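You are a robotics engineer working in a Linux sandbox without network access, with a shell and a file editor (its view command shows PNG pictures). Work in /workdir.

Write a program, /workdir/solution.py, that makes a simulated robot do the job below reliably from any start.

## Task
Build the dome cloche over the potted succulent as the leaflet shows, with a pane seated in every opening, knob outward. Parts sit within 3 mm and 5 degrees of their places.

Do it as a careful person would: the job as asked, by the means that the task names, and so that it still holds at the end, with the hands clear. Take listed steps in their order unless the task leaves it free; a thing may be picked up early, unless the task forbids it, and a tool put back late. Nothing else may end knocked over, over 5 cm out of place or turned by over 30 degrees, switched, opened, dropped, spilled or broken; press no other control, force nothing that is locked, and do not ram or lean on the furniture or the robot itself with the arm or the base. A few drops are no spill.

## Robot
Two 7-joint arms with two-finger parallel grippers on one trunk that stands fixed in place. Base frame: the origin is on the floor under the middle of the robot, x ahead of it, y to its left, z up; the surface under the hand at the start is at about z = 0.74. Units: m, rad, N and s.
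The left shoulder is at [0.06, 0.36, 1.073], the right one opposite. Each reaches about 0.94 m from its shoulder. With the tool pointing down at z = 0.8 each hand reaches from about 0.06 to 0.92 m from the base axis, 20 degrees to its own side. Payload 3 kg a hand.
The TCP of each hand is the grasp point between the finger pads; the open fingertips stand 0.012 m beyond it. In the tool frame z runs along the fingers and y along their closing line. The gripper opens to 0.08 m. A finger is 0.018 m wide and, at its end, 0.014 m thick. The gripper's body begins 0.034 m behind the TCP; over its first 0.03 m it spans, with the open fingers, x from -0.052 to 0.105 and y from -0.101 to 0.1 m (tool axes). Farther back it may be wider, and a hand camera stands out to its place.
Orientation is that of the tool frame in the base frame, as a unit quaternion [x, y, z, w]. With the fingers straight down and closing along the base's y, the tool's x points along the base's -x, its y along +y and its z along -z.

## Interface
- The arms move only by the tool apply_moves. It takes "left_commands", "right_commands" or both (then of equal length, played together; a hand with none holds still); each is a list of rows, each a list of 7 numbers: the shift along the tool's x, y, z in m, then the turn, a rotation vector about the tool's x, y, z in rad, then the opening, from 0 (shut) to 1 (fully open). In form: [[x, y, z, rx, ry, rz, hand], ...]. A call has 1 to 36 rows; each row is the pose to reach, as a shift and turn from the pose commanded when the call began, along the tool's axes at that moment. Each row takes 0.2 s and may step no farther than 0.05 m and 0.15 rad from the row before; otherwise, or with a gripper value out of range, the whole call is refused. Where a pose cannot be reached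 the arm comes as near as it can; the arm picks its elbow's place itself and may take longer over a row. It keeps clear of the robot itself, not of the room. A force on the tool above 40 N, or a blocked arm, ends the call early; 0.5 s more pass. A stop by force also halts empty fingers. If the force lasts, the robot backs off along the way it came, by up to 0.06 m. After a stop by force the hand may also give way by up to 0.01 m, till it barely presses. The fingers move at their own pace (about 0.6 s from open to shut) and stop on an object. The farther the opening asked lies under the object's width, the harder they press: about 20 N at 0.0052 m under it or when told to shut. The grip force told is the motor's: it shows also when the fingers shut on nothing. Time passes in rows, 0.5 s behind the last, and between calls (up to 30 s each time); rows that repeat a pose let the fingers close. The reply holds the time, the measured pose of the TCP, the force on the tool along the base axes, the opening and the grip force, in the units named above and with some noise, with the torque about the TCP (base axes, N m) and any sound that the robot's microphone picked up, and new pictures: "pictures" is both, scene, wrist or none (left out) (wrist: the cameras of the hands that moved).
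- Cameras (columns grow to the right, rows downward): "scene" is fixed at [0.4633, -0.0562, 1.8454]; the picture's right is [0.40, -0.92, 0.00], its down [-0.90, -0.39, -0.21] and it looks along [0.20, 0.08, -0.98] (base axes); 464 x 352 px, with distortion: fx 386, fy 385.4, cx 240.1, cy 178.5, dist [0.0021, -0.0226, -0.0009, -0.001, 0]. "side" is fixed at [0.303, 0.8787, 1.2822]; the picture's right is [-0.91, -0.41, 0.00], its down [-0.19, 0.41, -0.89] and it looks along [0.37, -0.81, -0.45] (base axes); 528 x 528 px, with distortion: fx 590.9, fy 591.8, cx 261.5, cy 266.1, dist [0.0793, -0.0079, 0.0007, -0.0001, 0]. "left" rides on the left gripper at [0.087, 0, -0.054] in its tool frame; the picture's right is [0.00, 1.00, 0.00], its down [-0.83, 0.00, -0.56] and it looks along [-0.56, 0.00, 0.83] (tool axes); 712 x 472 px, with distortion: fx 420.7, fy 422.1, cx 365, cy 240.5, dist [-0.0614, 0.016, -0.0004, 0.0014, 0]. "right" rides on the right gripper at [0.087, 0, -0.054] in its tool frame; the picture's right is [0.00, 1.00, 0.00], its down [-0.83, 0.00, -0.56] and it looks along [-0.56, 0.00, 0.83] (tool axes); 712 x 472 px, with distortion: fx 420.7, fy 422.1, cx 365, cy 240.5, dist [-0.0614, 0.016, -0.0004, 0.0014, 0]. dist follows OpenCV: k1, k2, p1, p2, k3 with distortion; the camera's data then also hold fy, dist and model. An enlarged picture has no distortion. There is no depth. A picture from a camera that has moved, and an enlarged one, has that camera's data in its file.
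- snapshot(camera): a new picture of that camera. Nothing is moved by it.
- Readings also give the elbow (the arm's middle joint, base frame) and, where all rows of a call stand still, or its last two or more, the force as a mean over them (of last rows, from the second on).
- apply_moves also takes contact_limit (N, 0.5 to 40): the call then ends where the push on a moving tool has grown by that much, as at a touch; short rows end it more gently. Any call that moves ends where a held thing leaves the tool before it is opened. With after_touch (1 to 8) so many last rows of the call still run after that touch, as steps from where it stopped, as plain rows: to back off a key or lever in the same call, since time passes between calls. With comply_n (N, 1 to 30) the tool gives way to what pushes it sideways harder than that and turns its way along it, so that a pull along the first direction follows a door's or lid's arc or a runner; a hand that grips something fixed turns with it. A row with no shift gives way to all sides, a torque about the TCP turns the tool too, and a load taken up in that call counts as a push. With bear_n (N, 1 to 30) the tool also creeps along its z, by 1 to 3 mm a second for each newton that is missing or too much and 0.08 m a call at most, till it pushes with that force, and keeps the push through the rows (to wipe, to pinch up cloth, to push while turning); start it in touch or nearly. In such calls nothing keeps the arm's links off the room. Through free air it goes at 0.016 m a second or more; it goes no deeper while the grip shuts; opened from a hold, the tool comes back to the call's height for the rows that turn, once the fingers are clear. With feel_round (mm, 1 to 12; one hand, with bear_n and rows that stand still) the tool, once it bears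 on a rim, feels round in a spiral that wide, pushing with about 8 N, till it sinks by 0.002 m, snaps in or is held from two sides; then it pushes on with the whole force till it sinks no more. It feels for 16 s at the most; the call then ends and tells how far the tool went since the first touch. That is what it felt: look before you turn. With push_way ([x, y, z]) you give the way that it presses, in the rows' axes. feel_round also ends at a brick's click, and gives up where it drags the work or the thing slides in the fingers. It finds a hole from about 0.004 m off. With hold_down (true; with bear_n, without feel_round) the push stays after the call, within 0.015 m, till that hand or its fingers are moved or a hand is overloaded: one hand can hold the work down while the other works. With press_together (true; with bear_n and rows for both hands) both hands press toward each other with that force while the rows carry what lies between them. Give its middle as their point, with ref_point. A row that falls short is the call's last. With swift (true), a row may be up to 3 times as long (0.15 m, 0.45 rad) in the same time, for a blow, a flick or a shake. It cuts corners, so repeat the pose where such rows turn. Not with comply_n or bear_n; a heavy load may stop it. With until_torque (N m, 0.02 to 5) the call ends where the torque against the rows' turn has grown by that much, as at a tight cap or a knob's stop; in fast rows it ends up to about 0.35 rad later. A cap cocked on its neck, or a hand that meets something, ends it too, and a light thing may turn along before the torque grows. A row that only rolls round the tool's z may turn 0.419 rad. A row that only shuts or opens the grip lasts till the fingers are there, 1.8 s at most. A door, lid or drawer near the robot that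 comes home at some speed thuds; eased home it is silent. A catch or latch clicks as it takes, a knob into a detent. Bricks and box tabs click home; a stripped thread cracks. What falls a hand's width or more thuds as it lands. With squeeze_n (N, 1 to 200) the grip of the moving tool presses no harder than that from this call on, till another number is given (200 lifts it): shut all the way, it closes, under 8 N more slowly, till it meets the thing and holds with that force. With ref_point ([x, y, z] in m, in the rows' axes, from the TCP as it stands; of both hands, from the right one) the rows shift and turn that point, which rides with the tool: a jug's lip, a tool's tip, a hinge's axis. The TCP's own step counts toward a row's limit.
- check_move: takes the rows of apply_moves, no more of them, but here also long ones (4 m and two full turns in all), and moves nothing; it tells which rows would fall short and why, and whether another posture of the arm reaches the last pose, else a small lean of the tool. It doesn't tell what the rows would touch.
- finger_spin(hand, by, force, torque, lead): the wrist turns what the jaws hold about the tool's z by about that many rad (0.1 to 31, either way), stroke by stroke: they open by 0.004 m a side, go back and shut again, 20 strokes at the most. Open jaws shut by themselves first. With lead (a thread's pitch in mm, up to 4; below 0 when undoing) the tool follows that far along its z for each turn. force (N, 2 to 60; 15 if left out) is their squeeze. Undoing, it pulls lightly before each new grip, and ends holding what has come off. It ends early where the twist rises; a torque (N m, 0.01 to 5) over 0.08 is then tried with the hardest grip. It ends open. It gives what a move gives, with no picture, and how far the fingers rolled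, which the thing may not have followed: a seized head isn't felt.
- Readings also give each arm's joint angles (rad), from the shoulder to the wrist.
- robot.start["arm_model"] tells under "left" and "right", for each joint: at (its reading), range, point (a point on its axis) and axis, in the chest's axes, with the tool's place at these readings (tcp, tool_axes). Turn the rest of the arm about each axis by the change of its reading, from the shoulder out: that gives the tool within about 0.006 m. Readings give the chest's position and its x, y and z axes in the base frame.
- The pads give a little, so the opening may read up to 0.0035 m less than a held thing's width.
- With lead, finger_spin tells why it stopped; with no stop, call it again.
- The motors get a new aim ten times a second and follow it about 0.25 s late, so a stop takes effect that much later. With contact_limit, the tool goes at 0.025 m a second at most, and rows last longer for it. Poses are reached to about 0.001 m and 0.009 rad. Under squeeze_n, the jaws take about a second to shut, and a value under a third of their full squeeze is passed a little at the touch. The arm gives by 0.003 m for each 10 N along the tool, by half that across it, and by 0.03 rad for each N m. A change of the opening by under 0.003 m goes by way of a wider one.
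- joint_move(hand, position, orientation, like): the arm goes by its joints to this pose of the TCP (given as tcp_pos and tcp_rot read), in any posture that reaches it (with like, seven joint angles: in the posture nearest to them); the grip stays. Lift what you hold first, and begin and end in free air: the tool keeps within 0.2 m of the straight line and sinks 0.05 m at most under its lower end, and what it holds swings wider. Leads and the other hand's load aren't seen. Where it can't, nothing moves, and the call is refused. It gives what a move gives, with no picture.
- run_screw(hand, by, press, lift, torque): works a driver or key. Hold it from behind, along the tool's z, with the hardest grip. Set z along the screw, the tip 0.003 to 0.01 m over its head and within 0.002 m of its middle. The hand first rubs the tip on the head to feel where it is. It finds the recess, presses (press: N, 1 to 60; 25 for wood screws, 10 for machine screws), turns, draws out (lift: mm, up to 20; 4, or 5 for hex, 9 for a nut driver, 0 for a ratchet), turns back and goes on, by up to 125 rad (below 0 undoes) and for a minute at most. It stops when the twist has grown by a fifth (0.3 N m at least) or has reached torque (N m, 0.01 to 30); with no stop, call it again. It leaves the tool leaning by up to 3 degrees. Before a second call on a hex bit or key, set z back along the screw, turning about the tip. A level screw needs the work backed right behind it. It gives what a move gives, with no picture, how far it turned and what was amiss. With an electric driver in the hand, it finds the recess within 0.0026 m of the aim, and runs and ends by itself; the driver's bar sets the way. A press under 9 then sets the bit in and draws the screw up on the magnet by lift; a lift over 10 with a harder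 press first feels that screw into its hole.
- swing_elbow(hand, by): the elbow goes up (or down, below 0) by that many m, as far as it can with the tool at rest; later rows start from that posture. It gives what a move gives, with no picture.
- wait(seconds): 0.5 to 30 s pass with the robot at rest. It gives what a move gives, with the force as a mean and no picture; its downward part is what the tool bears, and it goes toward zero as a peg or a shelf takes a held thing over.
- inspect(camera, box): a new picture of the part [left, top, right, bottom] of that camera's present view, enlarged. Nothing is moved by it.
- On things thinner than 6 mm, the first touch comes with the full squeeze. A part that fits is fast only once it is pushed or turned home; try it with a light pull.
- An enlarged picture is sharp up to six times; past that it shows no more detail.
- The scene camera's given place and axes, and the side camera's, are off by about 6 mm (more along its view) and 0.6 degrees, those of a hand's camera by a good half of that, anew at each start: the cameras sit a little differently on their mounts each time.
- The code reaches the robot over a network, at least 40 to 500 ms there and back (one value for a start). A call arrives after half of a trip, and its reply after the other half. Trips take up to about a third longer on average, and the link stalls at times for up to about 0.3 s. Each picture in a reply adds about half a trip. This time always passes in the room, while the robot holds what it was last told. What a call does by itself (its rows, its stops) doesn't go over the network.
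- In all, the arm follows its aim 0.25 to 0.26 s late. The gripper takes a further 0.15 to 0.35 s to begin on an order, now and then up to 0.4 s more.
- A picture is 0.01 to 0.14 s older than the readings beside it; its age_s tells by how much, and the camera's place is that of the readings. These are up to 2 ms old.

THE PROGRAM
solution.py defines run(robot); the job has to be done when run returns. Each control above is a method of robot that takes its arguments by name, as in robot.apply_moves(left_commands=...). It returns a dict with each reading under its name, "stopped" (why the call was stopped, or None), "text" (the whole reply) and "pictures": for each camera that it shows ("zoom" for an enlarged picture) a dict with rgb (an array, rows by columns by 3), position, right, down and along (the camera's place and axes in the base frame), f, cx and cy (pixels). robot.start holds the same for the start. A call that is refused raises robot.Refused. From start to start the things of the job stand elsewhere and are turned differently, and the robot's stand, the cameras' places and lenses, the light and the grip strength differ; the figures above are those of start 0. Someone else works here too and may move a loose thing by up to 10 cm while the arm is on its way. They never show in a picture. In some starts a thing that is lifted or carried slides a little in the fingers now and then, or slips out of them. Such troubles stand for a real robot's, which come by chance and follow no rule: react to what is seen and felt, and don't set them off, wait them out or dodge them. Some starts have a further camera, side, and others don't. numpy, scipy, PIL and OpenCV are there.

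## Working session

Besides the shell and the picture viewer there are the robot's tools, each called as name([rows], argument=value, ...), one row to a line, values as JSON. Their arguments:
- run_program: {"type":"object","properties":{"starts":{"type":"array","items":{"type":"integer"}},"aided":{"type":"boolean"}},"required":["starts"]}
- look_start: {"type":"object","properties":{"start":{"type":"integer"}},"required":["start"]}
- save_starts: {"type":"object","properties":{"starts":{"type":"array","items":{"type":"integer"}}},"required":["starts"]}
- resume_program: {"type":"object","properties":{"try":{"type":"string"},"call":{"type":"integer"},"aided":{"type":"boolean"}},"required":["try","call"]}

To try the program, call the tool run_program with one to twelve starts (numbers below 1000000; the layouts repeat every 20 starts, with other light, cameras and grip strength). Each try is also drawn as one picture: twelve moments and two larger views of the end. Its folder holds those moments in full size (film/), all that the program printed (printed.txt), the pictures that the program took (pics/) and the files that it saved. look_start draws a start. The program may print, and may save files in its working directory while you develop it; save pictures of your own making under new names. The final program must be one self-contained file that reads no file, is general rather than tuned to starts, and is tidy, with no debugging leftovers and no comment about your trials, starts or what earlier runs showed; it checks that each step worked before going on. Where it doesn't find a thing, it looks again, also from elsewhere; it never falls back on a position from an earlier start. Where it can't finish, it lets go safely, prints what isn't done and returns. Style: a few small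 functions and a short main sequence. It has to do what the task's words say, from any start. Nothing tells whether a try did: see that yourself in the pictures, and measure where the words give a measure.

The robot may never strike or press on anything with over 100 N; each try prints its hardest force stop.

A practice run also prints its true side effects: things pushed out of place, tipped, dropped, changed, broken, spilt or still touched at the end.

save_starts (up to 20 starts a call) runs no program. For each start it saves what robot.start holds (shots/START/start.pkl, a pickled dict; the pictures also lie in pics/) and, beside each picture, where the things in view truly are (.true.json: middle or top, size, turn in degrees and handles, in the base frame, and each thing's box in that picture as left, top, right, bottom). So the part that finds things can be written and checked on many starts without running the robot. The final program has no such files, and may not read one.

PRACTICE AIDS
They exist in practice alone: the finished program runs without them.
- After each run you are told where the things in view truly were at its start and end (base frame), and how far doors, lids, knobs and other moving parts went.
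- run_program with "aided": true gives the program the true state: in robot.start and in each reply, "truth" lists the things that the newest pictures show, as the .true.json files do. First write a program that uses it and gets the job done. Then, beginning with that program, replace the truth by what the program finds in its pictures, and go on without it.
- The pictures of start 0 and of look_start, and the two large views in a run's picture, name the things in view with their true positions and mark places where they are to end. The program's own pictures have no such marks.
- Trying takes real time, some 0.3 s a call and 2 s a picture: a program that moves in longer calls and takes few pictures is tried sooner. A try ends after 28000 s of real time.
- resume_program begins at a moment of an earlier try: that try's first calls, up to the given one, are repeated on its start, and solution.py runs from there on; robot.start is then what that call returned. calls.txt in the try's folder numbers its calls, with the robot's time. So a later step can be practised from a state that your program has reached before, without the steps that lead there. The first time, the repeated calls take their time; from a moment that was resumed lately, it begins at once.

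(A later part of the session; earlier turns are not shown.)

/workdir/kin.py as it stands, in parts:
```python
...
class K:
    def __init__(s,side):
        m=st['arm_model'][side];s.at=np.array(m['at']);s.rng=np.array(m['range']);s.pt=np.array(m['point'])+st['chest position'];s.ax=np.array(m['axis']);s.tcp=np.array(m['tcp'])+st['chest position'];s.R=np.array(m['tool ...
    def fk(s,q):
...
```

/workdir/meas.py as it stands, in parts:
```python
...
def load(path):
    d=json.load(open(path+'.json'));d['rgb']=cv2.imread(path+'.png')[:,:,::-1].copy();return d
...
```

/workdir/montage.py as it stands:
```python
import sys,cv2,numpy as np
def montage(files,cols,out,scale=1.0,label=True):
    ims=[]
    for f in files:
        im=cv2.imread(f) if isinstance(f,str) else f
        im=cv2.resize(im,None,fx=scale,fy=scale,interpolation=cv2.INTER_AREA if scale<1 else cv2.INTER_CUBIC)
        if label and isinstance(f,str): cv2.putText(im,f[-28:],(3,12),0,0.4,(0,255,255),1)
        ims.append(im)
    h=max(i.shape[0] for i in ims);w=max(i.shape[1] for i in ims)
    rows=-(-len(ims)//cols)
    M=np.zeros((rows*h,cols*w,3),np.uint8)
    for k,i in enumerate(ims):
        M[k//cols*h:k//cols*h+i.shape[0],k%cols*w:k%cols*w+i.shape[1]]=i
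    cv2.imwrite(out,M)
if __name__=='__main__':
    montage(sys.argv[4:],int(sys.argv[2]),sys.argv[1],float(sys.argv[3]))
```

```bash
cd /workdir
cat > p1_model.py <<'E'
"""Build the dome cloche over the potted succulent.

The leaflet's order is: deck, pot, frame, five lower five-sided panes, five
six-sided panes, top pane. The far side of the dome is out of reach, so the left
hand turns the deck by a strut of the frame to bring each opening round to the
right hand, and ends with the deck turned as it was found. Things are located
by fitting their edges in the pictures of the hand cameras.
"""
import itertools

import cv2
import numpy as np
from scipy.ndimage import gaussian_filter1d
from scipy.spatial.transform import Rotation

MM, DEG = 1e-3, np.pi / 180
FIFTH = 72 * DEG


class Trouble(Exception):
    """A step did not work; the message says what was amiss."""


# ---------------------------------------------------------------- geometry

def unit(v):
    return v / np.linalg.norm(v, axis=-1, keepdims=True)


def wrap(angle, period=2 * np.pi):
    return (angle + period / 2) % period - period / 2


def pose(place=(0, 0, 0), turn=(0, 0, 0)):
    """4 x 4 pose from a place and a rotation vector."""
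    T = np.eye(4)
    T[:3, :3], T[:3, 3] = cv2.Rodrigues(np.array(turn, float))[0], place
    return T


def yawed(angle, place=(0, 0, 0)):
    return pose(place, (0, 0, angle))


def pitched(angle):
    return pose(turn=(0, angle, 0))


def raised(height):
    return pose((0, 0, height))


def apply(T, points):
    return points @ T[:3, :3].T + T[:3, 3]


def between(A, B):
    """Pose B as seen from pose A."""
    return np.linalg.inv(A) @ B


def turn_of(T):
    return Rotation.from_matrix(T[:3, :3]).as_rotvec()


def yaw_of(T):
    return np.arctan2(T[1, 0] - T[0, 1], T[0, 0] + T[1, 1])


def tilt_of(T):
    return np.arccos(np.clip(T[2, 2], -1, 1))


def distance(A, B):
    return np.linalg.norm(A[:3, 3] - B[:3, 3])


def ring(count, radius, z):
    """Regular polygon whose first side faces +x."""
    a = (np.arange(count) + 0.5) * 2 * np.pi / count
    return np.c_[radius * np.cos(a), radius * np.sin(a), np.full(count, z)]


def inset(polygon, inward, depth):
    """A flat polygon with its sides moved inward and its plane moved down."""
    sides = unit(np.roll(polygon, -1, 0) - polygon)
    normal = unit(np.cross(sides[0], sides[1]))
    m = np.cross(normal, sides)
    before = np.roll(m, 1, 0)
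    return polygon + inward * (m + before) / (1 + (m * before).sum(1))[:, None] - depth * normal


def sides_of(polygon):
    return np.stack([polygon, np.roll(polygon, -1, 0)], 1)


def box(xs, ys, zs):
    return np.array(list(itertools.product(xs, ys, zs))) * MM


# ---------------------------------------------------------------- the parts

TABLE_Z, BOARD, RIM, GRAVEL = 0.74, 8 * MM, 14 * MM, 22 * MM
STRUT = 46 * MM                          # the frame is the cap of a truncated icosahedron
MIDDLE = raised(16 * MM - 0.42533 * STRUT)
LEDGE = 4.9 * MM
PROFILE = np.array([(0, 0), (2, 0), (3.55, 2.15), (3.55, 4.9), (8.55, 4.9), (8.55, 8), (2.5, 8)]) * MM
FACE_DISTANCE = {5: 2.32744 * STRUT, 6: 2.26728 * STRUT}
APOTHEM = {5: 27.35 * MM, 6: 35.5 * MM}
KNOB_TOP, KNOB_WIDTH = 19 * MM, 14 * MM


def face(sides, azimuth, slope):
    return MIDDLE @ yawed(azimuth) @ pitched(slope) @ raised(FACE_DISTANCE[sides])


def face_outline(sides, place):
    return apply(place, ring(sides, STRUT / 2 / np.sin(np.pi / sides), 0))


# Openings as (number of sides, pose in the frame): lower ring, upper ring, top.
FACES = ([(5, face(5, k * FIFTH, 63.435 * DEG)) for k in range(5)]
         + [(6, face(6, (k + 0.5) * FIFTH, 37.377 * DEG)) for k in range(5)]
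         + [(5, face(5, FIFTH / 2, 0))])
TOP = 10
FOOT = np.concatenate([face_outline(*f)[[4, 0]] for f in FACES[:5]]) * [1, 1, 0]


def frame_mesh():
    """Corner points, edges and quadrilaterals of the frame."""
    skirt = FOOT + [0, 0, 16 * MM]
    strips = [(FOOT, skirt)]
    edges, corners = [sides_of(FOOT)], [FOOT]
    for opening in FACES:
        rings = [inset(face_outline(*opening), *step) for step in PROFILE]
        strips += zip(rings, rings[1:])
        edges += [sides_of(r) for r in rings[:-1]]
        corners.append(rings[0])
    quads = [np.concatenate([sides_of(a), sides_of(b)[:, ::-1]], 1) for a, b in strips]
    for k in range(5):
        left, right = face_outline(*FACES[k]), face_outline(*FACES[(k + 1) % 5])
        quads.append([[left[1], left[0], right[4], right[3]]])
    return np.concatenate(corners), np.concatenate(edges), np.concatenate(quads)


class Shape:
    """What a part looks like: its convex outline, the mix of red, green and blue that is
    higher inside that outline than around it, and any inner edges."""

    def __init__(self, name, mix, corners, edges=None, quads=None, sides=1):
        self.name, self.mix, self.sides = name, np.float32(mix), sides
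        self.corners, self.edges, self.quads = corners, edges, quads


def pane_shape(name, sides, mix):
    radius = APOTHEM[sides] / np.cos(np.pi / sides)
    return Shape(name, mix, np.r_[ring(sides, radius, 0.5 * MM), ring(sides, radius, 2.6 * MM)], sides=sides)


PANE = {5: pane_shape("five-sided pane", 5, (0.3, -1, 0.7)), 6: pane_shape("six-sided pane", 6, (-1, 0, 0.9))}
FRAME = Shape("frame", (-0.6, 0, 1), *frame_mesh(), sides=5)
DECK = Shape("deck", (-1, 1.5, 0), inset(FOOT, 12.2 * MM, -GRAVEL), sides=5)
POT = Shape("pot", (1, -1.3, 0), np.r_[ring(24, 20.4 * MM, MM), ring(24, 23.6 * MM, 23 * MM),
                                       ring(24, 23.6 * MM, 34 * MM)])
ROSETTE = np.r_[ring(12, 22 * MM, 44 * MM), ring(12, 13 * MM, 57 * MM), ring(12, 12 * MM, 34 * MM)]
KNOB = np.r_[ring(12, KNOB_WIDTH / 2, 3 * MM), ring(12, KNOB_WIDTH / 2, KNOB_TOP)]


E
cat > p2_vision.py <<'E'
# ---------------------------------------------------------------- seeing

# How far a pose may be from its guess: along, then about, the thing's own x, y and z.
LYING = np.array([10 * MM, 10 * MM, 0.02 * MM, 1e-4, 1e-4, 10 * DEG])
LOOSE = np.array([5 * MM, 5 * MM, 5 * MM, 8 * DEG, 8 * DEG, 8 * DEG])


class Thing:
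    """A part with its pose, and the share of its expected edges that the last fit found."""

    def __init__(self, shape, place, freedom=LYING):
        self.shape, self.pose, self.freedom, self.score = shape, place, freedom, 0.0

    def outline(self):
        return apply(self.pose, self.shape.corners)


class View:
    """A picture with its camera's pose, and a mask of what hides the things behind it."""

    def __init__(self, picture, mount=np.eye(4)):
        self.given = np.eye(4)
        self.given[:3] = np.array([picture[k] for k in ("right", "down", "along", "position")]).T
        self.pose = self.given @ mount
        self.image = picture["rgb"].astype(np.float32)
        self.focal = np.array([picture["f"], picture.get("fy", picture["f"])])
        self.centre = np.array([picture["cx"], picture["cy"]]) - 0.5
        self.lens = picture.get("dist", [0] * 5)
        self.hidden = np.zeros(self.image.shape[:2], np.uint8)

    def project(self, points):
        q = (points - self.pose[:3, 3]) @ self.pose[:3, :3]
        depth = np.maximum(q[..., 2], 5 * MM)
        x, y = q[..., 0] / depth, q[..., 1] / depth
        k1, k2, p1, p2, k3 = self.lens
        r = np.minimum(x * x + y * y, 1.5)
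        gain = 1 + r * (k1 + r * (k2 + r * k3))
        x, y = x * gain + 2 * p1 * x * y + p2 * (r + 2 * x * x), y * gain + 2 * p2 * x * y + p1 * (r + 2 * y * y)
        return np.stack([x, y], -1) * self.focal + self.centre

    def sample(self, image, pixels, outside=0):
        at = pixels.reshape(len(pixels), -1, 2).astype(np.float32)
        values = cv2.remap(image, at, None, cv2.INTER_LINEAR, borderValue=outside)
        return values.reshape(pixels.shape[:-1] + image.shape[2:])

    def behind(self, *solids):
        """This view with the given convex solids, as point sets, masked out."""
        other = object.__new__(View)
        other.__dict__.update(self.__dict__, hidden=self.hidden.copy())
        for points in solids:
            hull = cv2.convexHull(np.int32(np.round(self.project(points))))
            cv2.fillConvexPoly(other.hidden, hull, 255)
            cv2.polylines(other.hidden, [hull], True, 255, 7)
        return other

    def shows(self, pixels):
        height, width = self.hidden.shape
        inside = (pixels > 4).all(-1) & (pixels < [width - 5, height - 5]).all(-1)
        return inside & (self.sample(self.hidden, pixels) == 0)


def unblocked(eye, points, quads):
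    """Which points no quadrilateral hides from the eye."""
    rays, corners = np.float32(points - eye), np.float32(quads - eye)
    normals = np.cross(corners[:, 2] - corners[:, 0], corners[:, 3] - corners[:, 1])
    side = np.stack([rays @ np.cross(corners[:, k - 1], corners[:, k]).T for k in range(4)])
    crossed = (side.min(0) >= 0) | (side.max(0) <= 0)
    share = (normals * corners[:, 0]).sum(1) / (rays @ normals.T + 1e-20)
    return ~(crossed & (share > 0) & (share < 0.997)).any(1)


def edge_pieces(view, thing, inner):
    """Short pieces of the thing's outline, or of all its edges: rows of points, and the way across each."""
    eye = view.pose[:3, 3]
    if inner:
        edges = apply(thing.pose, thing.shape.edges)
    else:
        corners = thing.outline()
        edges = sides_of(corners[cv2.convexHull(np.float32(view.project(corners)), returnPoints=False)[:, 0]])
    lengths = np.linalg.norm(edges[:, 1] - edges[:, 0], axis=1)
    counts = np.ceil(lengths / ((25 if inner else 12) * MM)).astype(int) * (lengths > 4 * MM)
    index = np.repeat(np.arange(len(edges)), counts)
    rank = np.arange(len(index)) - np.repeat(np.cumsum(counts) - counts, counts)
    along = 0.1 + 0.8 * (rank[:, None] + (np.arange(9) + 0.5) / 9) / counts[index, None]
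    start, way = edges[index, 0], edges[index, 1] - edges[index, 0]
    points = start[:, None] + along[..., None] * way[:, None]
    across = unit(np.cross(way, start - eye))
    across *= np.where(((start - thing.outline().mean(0)) * across).sum(1) < 0, -1, 1)[:, None]
    keep = view.shows(view.project(points)).all(1) if len(points) else np.zeros(0, bool)
    if inner and keep.any():
        ends = points[keep][:, [0, -1]].reshape(-1, 3)
        keep[keep] = unblocked(eye, ends, apply(thing.pose, thing.shape.quads)).reshape(-1, 2).all(1)
    return points[keep], across[keep]


def find_edges(view, thing, span, inner):
    """For each piece of edge: its middle, the way across it, how far that way the picture
    shows it (NaN where it doesn't), and the size of a pixel there."""
    points, across = edge_pieces(view, thing, inner)
    if not len(points):
        return np.zeros((0, 3)), across, np.zeros(0), np.zeros(0)
    pixels = view.project(points)
    step = view.project(points + 0.1 * MM * across[:, None]) - pixels
    size = 0.1 * MM / np.linalg.norm(step[:, 4], axis=1)
    reach = np.maximum(span / size, 2.0)
    offsets = np.arange(-np.ceil(reach.max()) - 3, np.ceil(reach.max()) + 3.1, 0.5)
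    lines = pixels[:, :, None] + offsets[:, None] * unit(step)[:, :, None]
    slope = 2 * gaussian_filter1d(view.sample(view.image, lines).mean(1), 1.6, axis=1, order=1)
    strength = np.linalg.norm(slope, axis=2) / 1.7 if inner else -slope @ thing.shape.mix
    peak = (strength >= np.roll(strength, 1, 1)) & (strength >= np.roll(strength, -1, 1))
    peak &= (np.abs(offsets) <= reach[:, None]) & view.shows(lines[:, 4])
    merit = np.where(peak, strength * (1 - 0.5 * (offsets / reach[:, None]) ** 2), 0)
    best, rows = np.clip(merit.argmax(1), 1, len(offsets) - 2), np.arange(len(points))
    before, top, after = (strength[rows, best + k] for k in (-1, 0, 1))
    found = offsets[best] + 0.25 * (before - after) / np.minimum(before - 2 * top + after, -1e-6)
    return points[:, 4], across, np.where(merit[rows, best] > 1.5, found * size, np.nan), size


def edge_rates(T, points, across):
    """How each edge moves across itself when pose T shifts along and turns about its own axes."""
    return np.c_[across @ T[:3, :3], np.cross(points - T[:3, 3], across) @ T[:3, :3]]


def robust_step(rates, offsets, noise, spread, strayed, span):
    """Least-squares step that ignores stray edges and stays near the guess."""
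    step = np.zeros(len(spread))
    for scale in span * np.array([1, 0.6, 0.4, 0.25, 0.15, 0.1]):
        misfit = (offsets - rates @ step) / np.maximum(scale, 1.5 * noise)
        weighted = rates.T / (noise * (1 + misfit ** 2)) ** 2
        step = np.linalg.solve(weighted @ rates + np.diag(spread ** -2.0), weighted @ offsets - strayed / spread ** 2)
    return step


def fit(views, things, spans=(8, 4, 2, 1), calibrate=False):
    """Move the things' poses onto their edges in the views, searching the given mm each round.
    With calibrate, the camera's mount and the table's height are fitted as well."""
    spread = np.concatenate([t.freedom for t in things] + [[5 * MM] * 3 + [DEG] * 3 + [2 * MM]])
    spread[-7:] *= 1 if calibrate else 1e-6
    strayed = np.zeros(len(spread))
    for span in np.array(spans) * MM:
        rows = []
        for view, (k, thing) in itertools.product(views, enumerate(things)):
            inner = thing.shape.edges is not None and span < 1.6 * MM
            points, across, offsets, size = find_edges(view, thing, span, inner)
            rates = np.zeros((len(points), len(spread)))
            rates[:, 6 * k:6 * k + 6] = edge_rates(thing.pose, points, across)
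            rates[:, -7:] = np.c_[-edge_rates(view.pose, points, across), across[:, 2]]
            rows.append((rates, offsets, 0.1 * MM + 0.4 * size, np.full(len(points), k)))
        rates, offsets, noise, owner = (np.concatenate(column) for column in zip(*rows))
        seen = ~np.isnan(offsets)
        step = robust_step(rates[seen], offsets[seen], noise[seen], spread, strayed, span)
        strayed += step
        good = np.abs(offsets - rates @ step) < 1.5 * noise
        for k, thing in enumerate(things):
            thing.pose = raised(step[-1]) @ thing.pose @ pose(step[6 * k:6 * k + 3], step[6 * k + 3:6 * k + 6])
            thing.score = good[owner == k].sum() / max((owner == k).sum(), 8)
        for view in views:
            view.pose = view.pose @ pose(step[-7:-4], step[-4:-1])
    return strayed[-1]


def colour_mask(view, colour):
    """Which pixels are purple (5), blue (6), "green" or "grey"."""
    r, g, b = np.log(cv2.GaussianBlur(view.image, (0, 0), 1.0) + 8).transpose(2, 0, 1)
    masks = {5: (r - g > 0.1) & (b - g > 0.1),
             6: (b - r > 0.25) & (g - r > 0.12) & (b > g - 0.02) & (b > 3.9),
             "green": (g - r > 0.22) & (g - b > 0.08),
             "grey": (r - b < 0.24) & (np.abs(r - g) < 0.2) & (b - g < 0.15) & (g > 4.2)}
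    return np.float32(masks[colour] & (view.hidden == 0))


def table_grid(z, step):
    """Points over the part of the table that the hands can reach."""
    x, y = np.meshgrid(np.arange(0.5, 1.02, step), np.arange(-0.55, 0.65, step))
    return np.stack([x, y, np.full_like(x, z)], -1)


def patches(view, colour, z):
    """Patches of a colour, laid on the level z and made convex: (area, their points as x + iy)."""
    grid = table_grid(z, MM)
    mask = np.uint8(view.sample(colour_mask(view, colour), view.project(grid)) > 0.5)
    mask = cv2.morphologyEx(mask, cv2.MORPH_OPEN, np.ones((3, 3), np.uint8))
    for contour in cv2.findContours(mask, cv2.RETR_EXTERNAL, cv2.CHAIN_APPROX_SIMPLE)[0]:
        if cv2.contourArea(contour) > 300:
            filled = cv2.fillConvexPoly(np.zeros_like(mask), cv2.convexHull(contour), 1) > 0
            yield filled.sum() * MM ** 2, grid[filled] @ [1, 1j, 0]


def spot_panes(view, sides, z):
    """Rough poses of the panes that lie on about the level z."""
    found = []
    for area, points in patches(view, sides, z + 2 * MM):
        if 0.6 < area / (sides * APOTHEM[sides] ** 2 * np.tan(np.pi / sides)) < 1.35:
            middle = points.mean()
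            yaw = np.angle(-((points - middle) ** sides).sum()) / sides
            found.append(Thing(PANE[sides], yawed(yaw, (middle.real, middle.imag, z))))
    return found


def spot_pot(view, z):
    """Rough pose of the pot, from the largest patch of green."""
    area, points = max(patches(view, "green", z + 47 * MM), key=lambda p: p[0], default=(0, None))
    if area > 800 * MM ** 2:
        return Thing(POT, pose((points.mean().real, points.mean().imag, z)))


def spot_grey(view, shape, z):
    """Rough pose of the deck's gravel or of the frame: where its grey pattern matches best."""
    if shape is DECK:
        grey = np.r_[ring(10, 45 * MM, GRAVEL), inset(shape.corners, 8 * MM, 0)]
        other = np.r_[ring(24, 114 * MM, RIM), sides_of(FOOT).mean(1) * 0.97 + [0, 0, RIM]]
    else:
        grey = np.concatenate([sides_of(inset(face_outline(*f), 0, 3 * MM)).mean(1) for f in FACES[5:10]])
        other = np.r_[[place[:3, 3] for _, place in FACES[5:]] * 3, ring(12, 135 * MM, 0)]
    mask = cv2.GaussianBlur(colour_mask(view, "grey"), (0, 0), view.focal[0] * 2.5 * MM / (view.pose[2, 3] - z))
    mask[view.hidden > 0] = 0.5
    grid, best = table_grid(z, 6 * MM), (0.4, None)
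    for yaw in np.arange(0, FIFTH, 6 * DEG):
        means = [view.sample(mask, view.project(grid[:, :, None] + apply(yawed(yaw), p)), 0.5).mean(2)
                 for p in (grey, other)]
        merit = means[0] - means[1]
        if merit.max() > best[0]:
            best = merit.max(), Thing(shape, yawed(yaw, grid.reshape(-1, 3)[merit.argmax()]))
    return best[1]


E
cat > t_spot.py <<'E'
exec(open('p1_model.py').read()+open('p2_vision.py').read())
import pickle,json,glob,time
np.set_printoptions(precision=1,suppress=True,linewidth=200)
for s in range(20):
    d=pickle.load(open(f'shots/{s}/start.pkl','rb'));th={}
    for f in glob.glob(f'shots/{s}/pics/*.true.json'):
        for t in json.load(open(f))['things']: th[(t['name'],tuple(t['centre']))]=t
    def err(t):
        if t is None:return None
        c=[x for x in th.values() if t.shape.name in x['name']];x=min(c,key=lambda x:np.linalg.norm(x['centre'][:2]-t.pose[:2,3]))
        return '%s %.0f s%.2f'%((t.pose[:2,3]-x['centre'][:2])*1000,wrap(yaw_of(t.pose)/DEG-x['yaw']-(180 if t.shape in(DECK,FRAME) else 0),360/t.shape.sides) if t.shape is not POT else 0,t.score)
    v=View(d['pictures']['left']);o=[];t0=time.time()
    for t in(spot_grey(v,DECK,.74),spot_grey(v,FRAME,.74),spot_pot(v,.748)):
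        e=err(t)
        if t:fit([v.behind(apply(t.pose,ROSETTE)) if t.shape is POT else v],[t],(12,6,3,1.5,1))
        o.append(f'{e} -> {err(t)}')
    v=View(d['pictures']['right']);P=spot_panes(v,5,.748)+spot_panes(v,6,.748);fit([v],P)
    print(s,' | '.join(o),len(P),'%.2f'%min(p.score for p in P),'%.1fs'%(time.time()-t0))
E
python3 t_spot.py
```

```text
0 [-5.  4.] -1 s0.00 -> [-3.1  4.1] 0 s0.55 | None -> None | [-4.9  6.9] 0 s0.00 -> [-3.9  4.8] 0 s0.78 11 0.88 1.3s
1 [6. 0.] -2 s0.00 -> [4.3 0.4] -0 s0.65 | [0. 3.] 5 s0.00 -> [ 4.2 -0.1] -2 s0.40 | None -> None 11 0.25 1.5s
2 [0. 5.] 1 s0.00 -> [-1.5  2.7] -0 s0.80 | [1. 4.] -1 s0.00 -> [1.4 2.6] -0 s0.40 | [-4.   2.4] 0 s0.00 -> [-3.2  1.4] 0 s0.78 7 0.70 1.6s
3 [-2.  1.] 0 s0.00 -> [-0.6  1.8] 0 s0.95 | [-7. -4.] 0 s0.00 -> [-2.5 -4.4] 0 s0.50 | [-0.4  5.3] 0 s0.00 -> [1.8 3.8] 0 s0.81 11 0.50 1.3s
4 [ 3. -1.] 0 s0.00 -> [2.6 0.1] 0 s0.80 | [-51. -22.] -35 s0.00 -> [-47. -25.] -34 s0.20 | [ 2.2 -2.2] 0 s0.00 -> [ 4.4 -1.5] 0 s0.88 11 0.50 1.2s
5 [ 3. -3.] -3 s0.00 -> [-1.   0.3] 0 s0.42 | [-4. -5.] 2 s0.00 -> [2.8 3.1] -9 s0.31 | [ 0.7 -2.1] 0 s0.00 -> [ 1.2 -2.9] 0 s0.94 11 0.50 1.3s
6 [12. -3.] 2 s0.00 -> [ 5.4 -2.1] 1 s0.52 | [ -2. -13.] -1 s0.00 -> [ 3.  -3.9] 1 s0.54 | [10.3 -6.2] 0 s0.00 -> [10.  -6.7] 0 s0.94 11 0.60 1.2s
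7 [ 9. -4.] -1 s0.00 -> [ 4.  -2.4] -0 s0.70 | [-49. -41.] 32 s0.00 -> [-44.6 -44.4] 25 s0.21 | None -> None 11 0.54 1.4s
8 [-2. -5.] -1 s0.00 -> [-1.1 -1.4] 0 s1.00 | [-3. -7.] -1 s0.00 -> [ 0.5 -4.6] 0 s0.63 | [-1.6 -0.8] 0 s0.00 -> [-0.9 -2. ] 0 s0.88 11 0.46 1.4s
9 [11. -2.] 0 s0.00 -> [ 2.7 -0.5] 0 s0.40 | [ 1. -2.] 2 s0.00 -> [4.5 6.3] -0 s0.38 | [12.6 -8.4] 0 s0.00 -> [11.7 -8.3] 0 s1.00 11 0.85 1.4s
10 [1. 2.] 0 s0.00 -> [1.9 1.3] -0 s1.00 | [ 5. -7.] -7 s0.00 -> [4.4 0.5] -7 s0.33 | [0.8 2.5] 0 s0.00 -> [1.9 1.5] 0 s0.81 11 0.65 1.3s
11 [-1.  0.] -2 s0.00 -> [-0.3  1.5] 0 s0.50 | None -> None | [-1.7  5.1] 0 s0.00 -> [-0.1  3.6] 0 s0.93 11 0.04 1.3s
12 [7. 2.] 1 s0.00 -> [0.6 3. ] 0 s0.43 | [2. 7.] 2 s0.00 -> [4.5 3.2] -1 s0.34 | [1.7 1.9] 0 s0.00 -> [3.1 0.3] 0 s0.81 11 0.33 1.3s
13 [1. 2.] -1 s0.00 -> [0.6 1.8] 0 s1.00 | [-49. -41.] -36 s0.00 -> [-48.2 -34.7] -34 s0.24 | None -> None 11 0.90 1.3s
14 [ 1. -1.] -3 s0.00 -> [-1.6  0.4] -0 s0.35 | [-5. -7.] -1 s0.00 -> [0.2 1.5] 1 s0.43 | [ 0.4 -2.6] 0 s0.00 -> [ 0.6 -3.5] 0 s0.88 8 1.00 1.3s
15 [ 5. -2.] -2 s0.00 -> [1.6 0.4] 1 s0.55 | [ 60. -32.] 10 s0.00 -> [ 51.7 -29.7] 29 s0.15 | None -> None 11 1.00 1.3s
16 [ 8. -4.] -3 s0.00 -> [ 2.2 -0.5] -0 s0.45 | [1. 1.] 3 s0.00 -> [9.3 6.4] 1 s0.43 | [ 9.3 -5.7] 0 s0.00 -> [ 8.7 -5.3] 0 s0.88 11 0.33 1.3s
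17 [-7. -2.] 0 s0.00 -> [-3.6 -4.2] -0 s0.45 | [-10. -17.] 3 s0.00 -> [ -2.8 -11.6] 5 s0.36 | None -> None 12 0.21 1.4s
18 [-4.  3.] 2 s0.00 -> [-5.7  1.2] -0 s1.00 | [-12.  -4.] 6 s0.00 -> [-5.4 -2.6] -0 s0.68 | [-5.   2.7] 0 s0.00 -> [-4.4  1.8] 0 s0.88 11 1.00 1.2s
19 [16. -4.] 0 s0.00 -> [ 6.5 -0.7] 0 s0.40 | [-53. -37.] 33 s0.00 -> [-43.2 -38.3] 36 s0.20 | None -> None 11 1.00 1.3s
```

```bash
cd /workdir; cat > t_mask.py <<'E'
exec(open('p1_model.py').read()+open('p2_vision.py').read())
import pickle
from montage import montage
ims=[]
for s in (4,7,13,15,19,17):
    d=pickle.load(open(f'shots/{s}/start.pkl','rb'));v=View(d['pictures']['left'])
    im=v.image[:,:,::-1].astype(np.uint8).copy()
    for c,col in(('grey',(0,255,255)),(5,(255,0,255)),(6,(255,0,0)),('green',(0,255,0))): im[colour_mask(v,c)>0]=col
    ims.append(im)
montage(ims,3,'v/a.png',.8)
E
python3 t_mask.py
```

```text
(no output)
```

View /workdir/v/a.png

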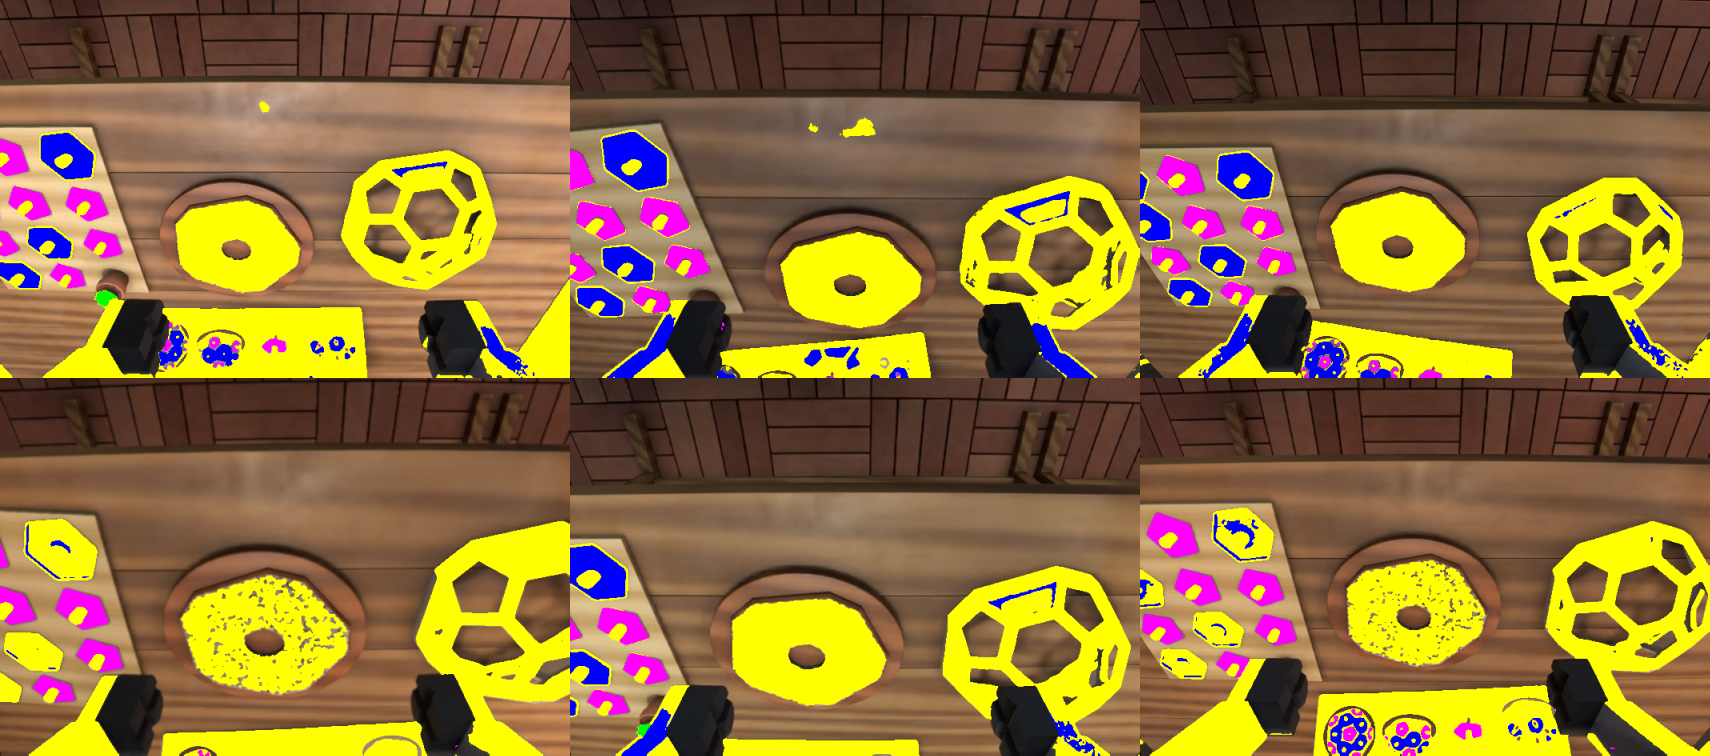

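```bash
cd /workdir; cat > t_col.py <<'E'
exec(open('p1_model.py').read()+open('p2_vision.py').read())
import pickle,json,glob
np.set_printoptions(precision=2,suppress=True,linewidth=200)
R=[]
for s in range(20):
    d=pickle.load(open(f'shots/{s}/start.pkl','rb'));th={}
    for f in glob.glob(f'shots/{s}/pics/*.true.json'):
        for t in json.load(open(f))['things']: th[(t['name'],tuple(t['centre']))]=t
    for cam in('left','right','scene'):
        v=View(d['pictures'][cam]);L=np.log(cv2.GaussianBlur(v.image,(0,0),1.)+8)
        def col(P):
            u=v.project(P.reshape(-1,3));u=u[v.shows(u)]
            if len(u)<5:return np.full(3,np.nan)
            c=v.sample(L,u);return np.median(np.c_[c[:,0]-c[:,1],c[:,2]-c[:,1],c[:,1]],0)
        g=table_grid(.74,.01);g=g[(g[...,0]>.56)&(g[...,0]<.95)&(g[...,1]>-.5)];u=v.project(g);u=u[v.shows(u)];c=v.sample(L,u);c=c[c[:,0]-c[:,2]>.35];c=np.c_[c[:,0]-c[:,1],c[:,2]-c[:,1],c[:,1]]
        o=[np.median(c,0)]
        for n,r,z in(('deck',.06,.762),('five',.017,.751),('six',.022,.751)):
            o.append(col(np.array([ring(20,r,z)+[*t['centre'][:2],0] for t in th.values() if n in t['name']])))
        u=L.reshape(-1,3);u=u[u.min(1)>np.percentile(u.min(1),99)];o.append(np.median(np.c_[u[:,0]-u[:,1],u[:,2]-u[:,1],u[:,1]],0))
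        R.append(np.ravel(o))
R=np.array(R).reshape(20,3,5,3)
for k,cam in enumerate(('left','right','scene')):
    print(cam,'table deck five six white');X=R[:,k]
    print(np.nanmean(X,0).ravel());print(np.nanstd(X,0).ravel());print('rel table',np.nanstd(X-X[:,:1],0).ravel());print('rel white',np.nanstd(X-X[:,4:],0).ravel())
E
python3 t_col.py 2>/dev/null
```

```text
left table deck five six white
[ 0.27 -0.29  4.62  0.03 -0.07  5.08  0.25  0.26  4.65 -0.2   0.12  4.82 -0.03  0.    5.41]
[0.03 0.03 0.13 0.03 0.03 0.14 0.03 0.03 0.13 0.03 0.03 0.13 0.02 0.02 0.1 ]
rel table [0.   0.   0.   0.01 0.01 0.05 0.01 0.01 0.05 0.01 0.01 0.06 0.01 0.01 0.05]
rel white [0.01 0.01 0.05 0.02 0.01 0.07 0.02 0.01 0.06 0.02 0.01 0.06 0.   0.   0.  ]
right table deck five six white
[ 0.26 -0.3   4.61  0.01 -0.05  5.11  0.24  0.26  4.73 -0.22  0.12  4.9  -0.03 -0.01  5.32]
[0.03 0.03 0.11 0.04 0.06 0.1  0.03 0.03 0.1  0.03 0.03 0.1  0.03 0.02 0.09]
rel table [0.   0.   0.   0.03 0.04 0.09 0.01 0.01 0.03 0.01 0.01 0.02 0.02 0.02 0.05]
rel white [0.02 0.02 0.05 0.04 0.05 0.08 0.03 0.02 0.03 0.03 0.02 0.04 0.   0.   0.  ]
scene table deck five six white
[ 0.26 -0.27  4.66  0.03 -0.07  5.02  0.21  0.13  4.77 -0.16  0.08  4.84  0.   -0.01  5.54]
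[0.03 0.02 0.13 0.02 0.04 0.13 0.02 0.08 0.16 0.05 0.04 0.13 0.01 0.01 0.06]
rel table [0.   0.   0.   0.01 0.02 0.05 0.02 0.07 0.1  0.04 0.03 0.06 0.02 0.02 0.11]
rel white [0.02 0.02 0.11 0.02 0.03 0.12 0.02 0.08 0.13 0.05 0.04 0.11 0.   0.   0.  ]
```

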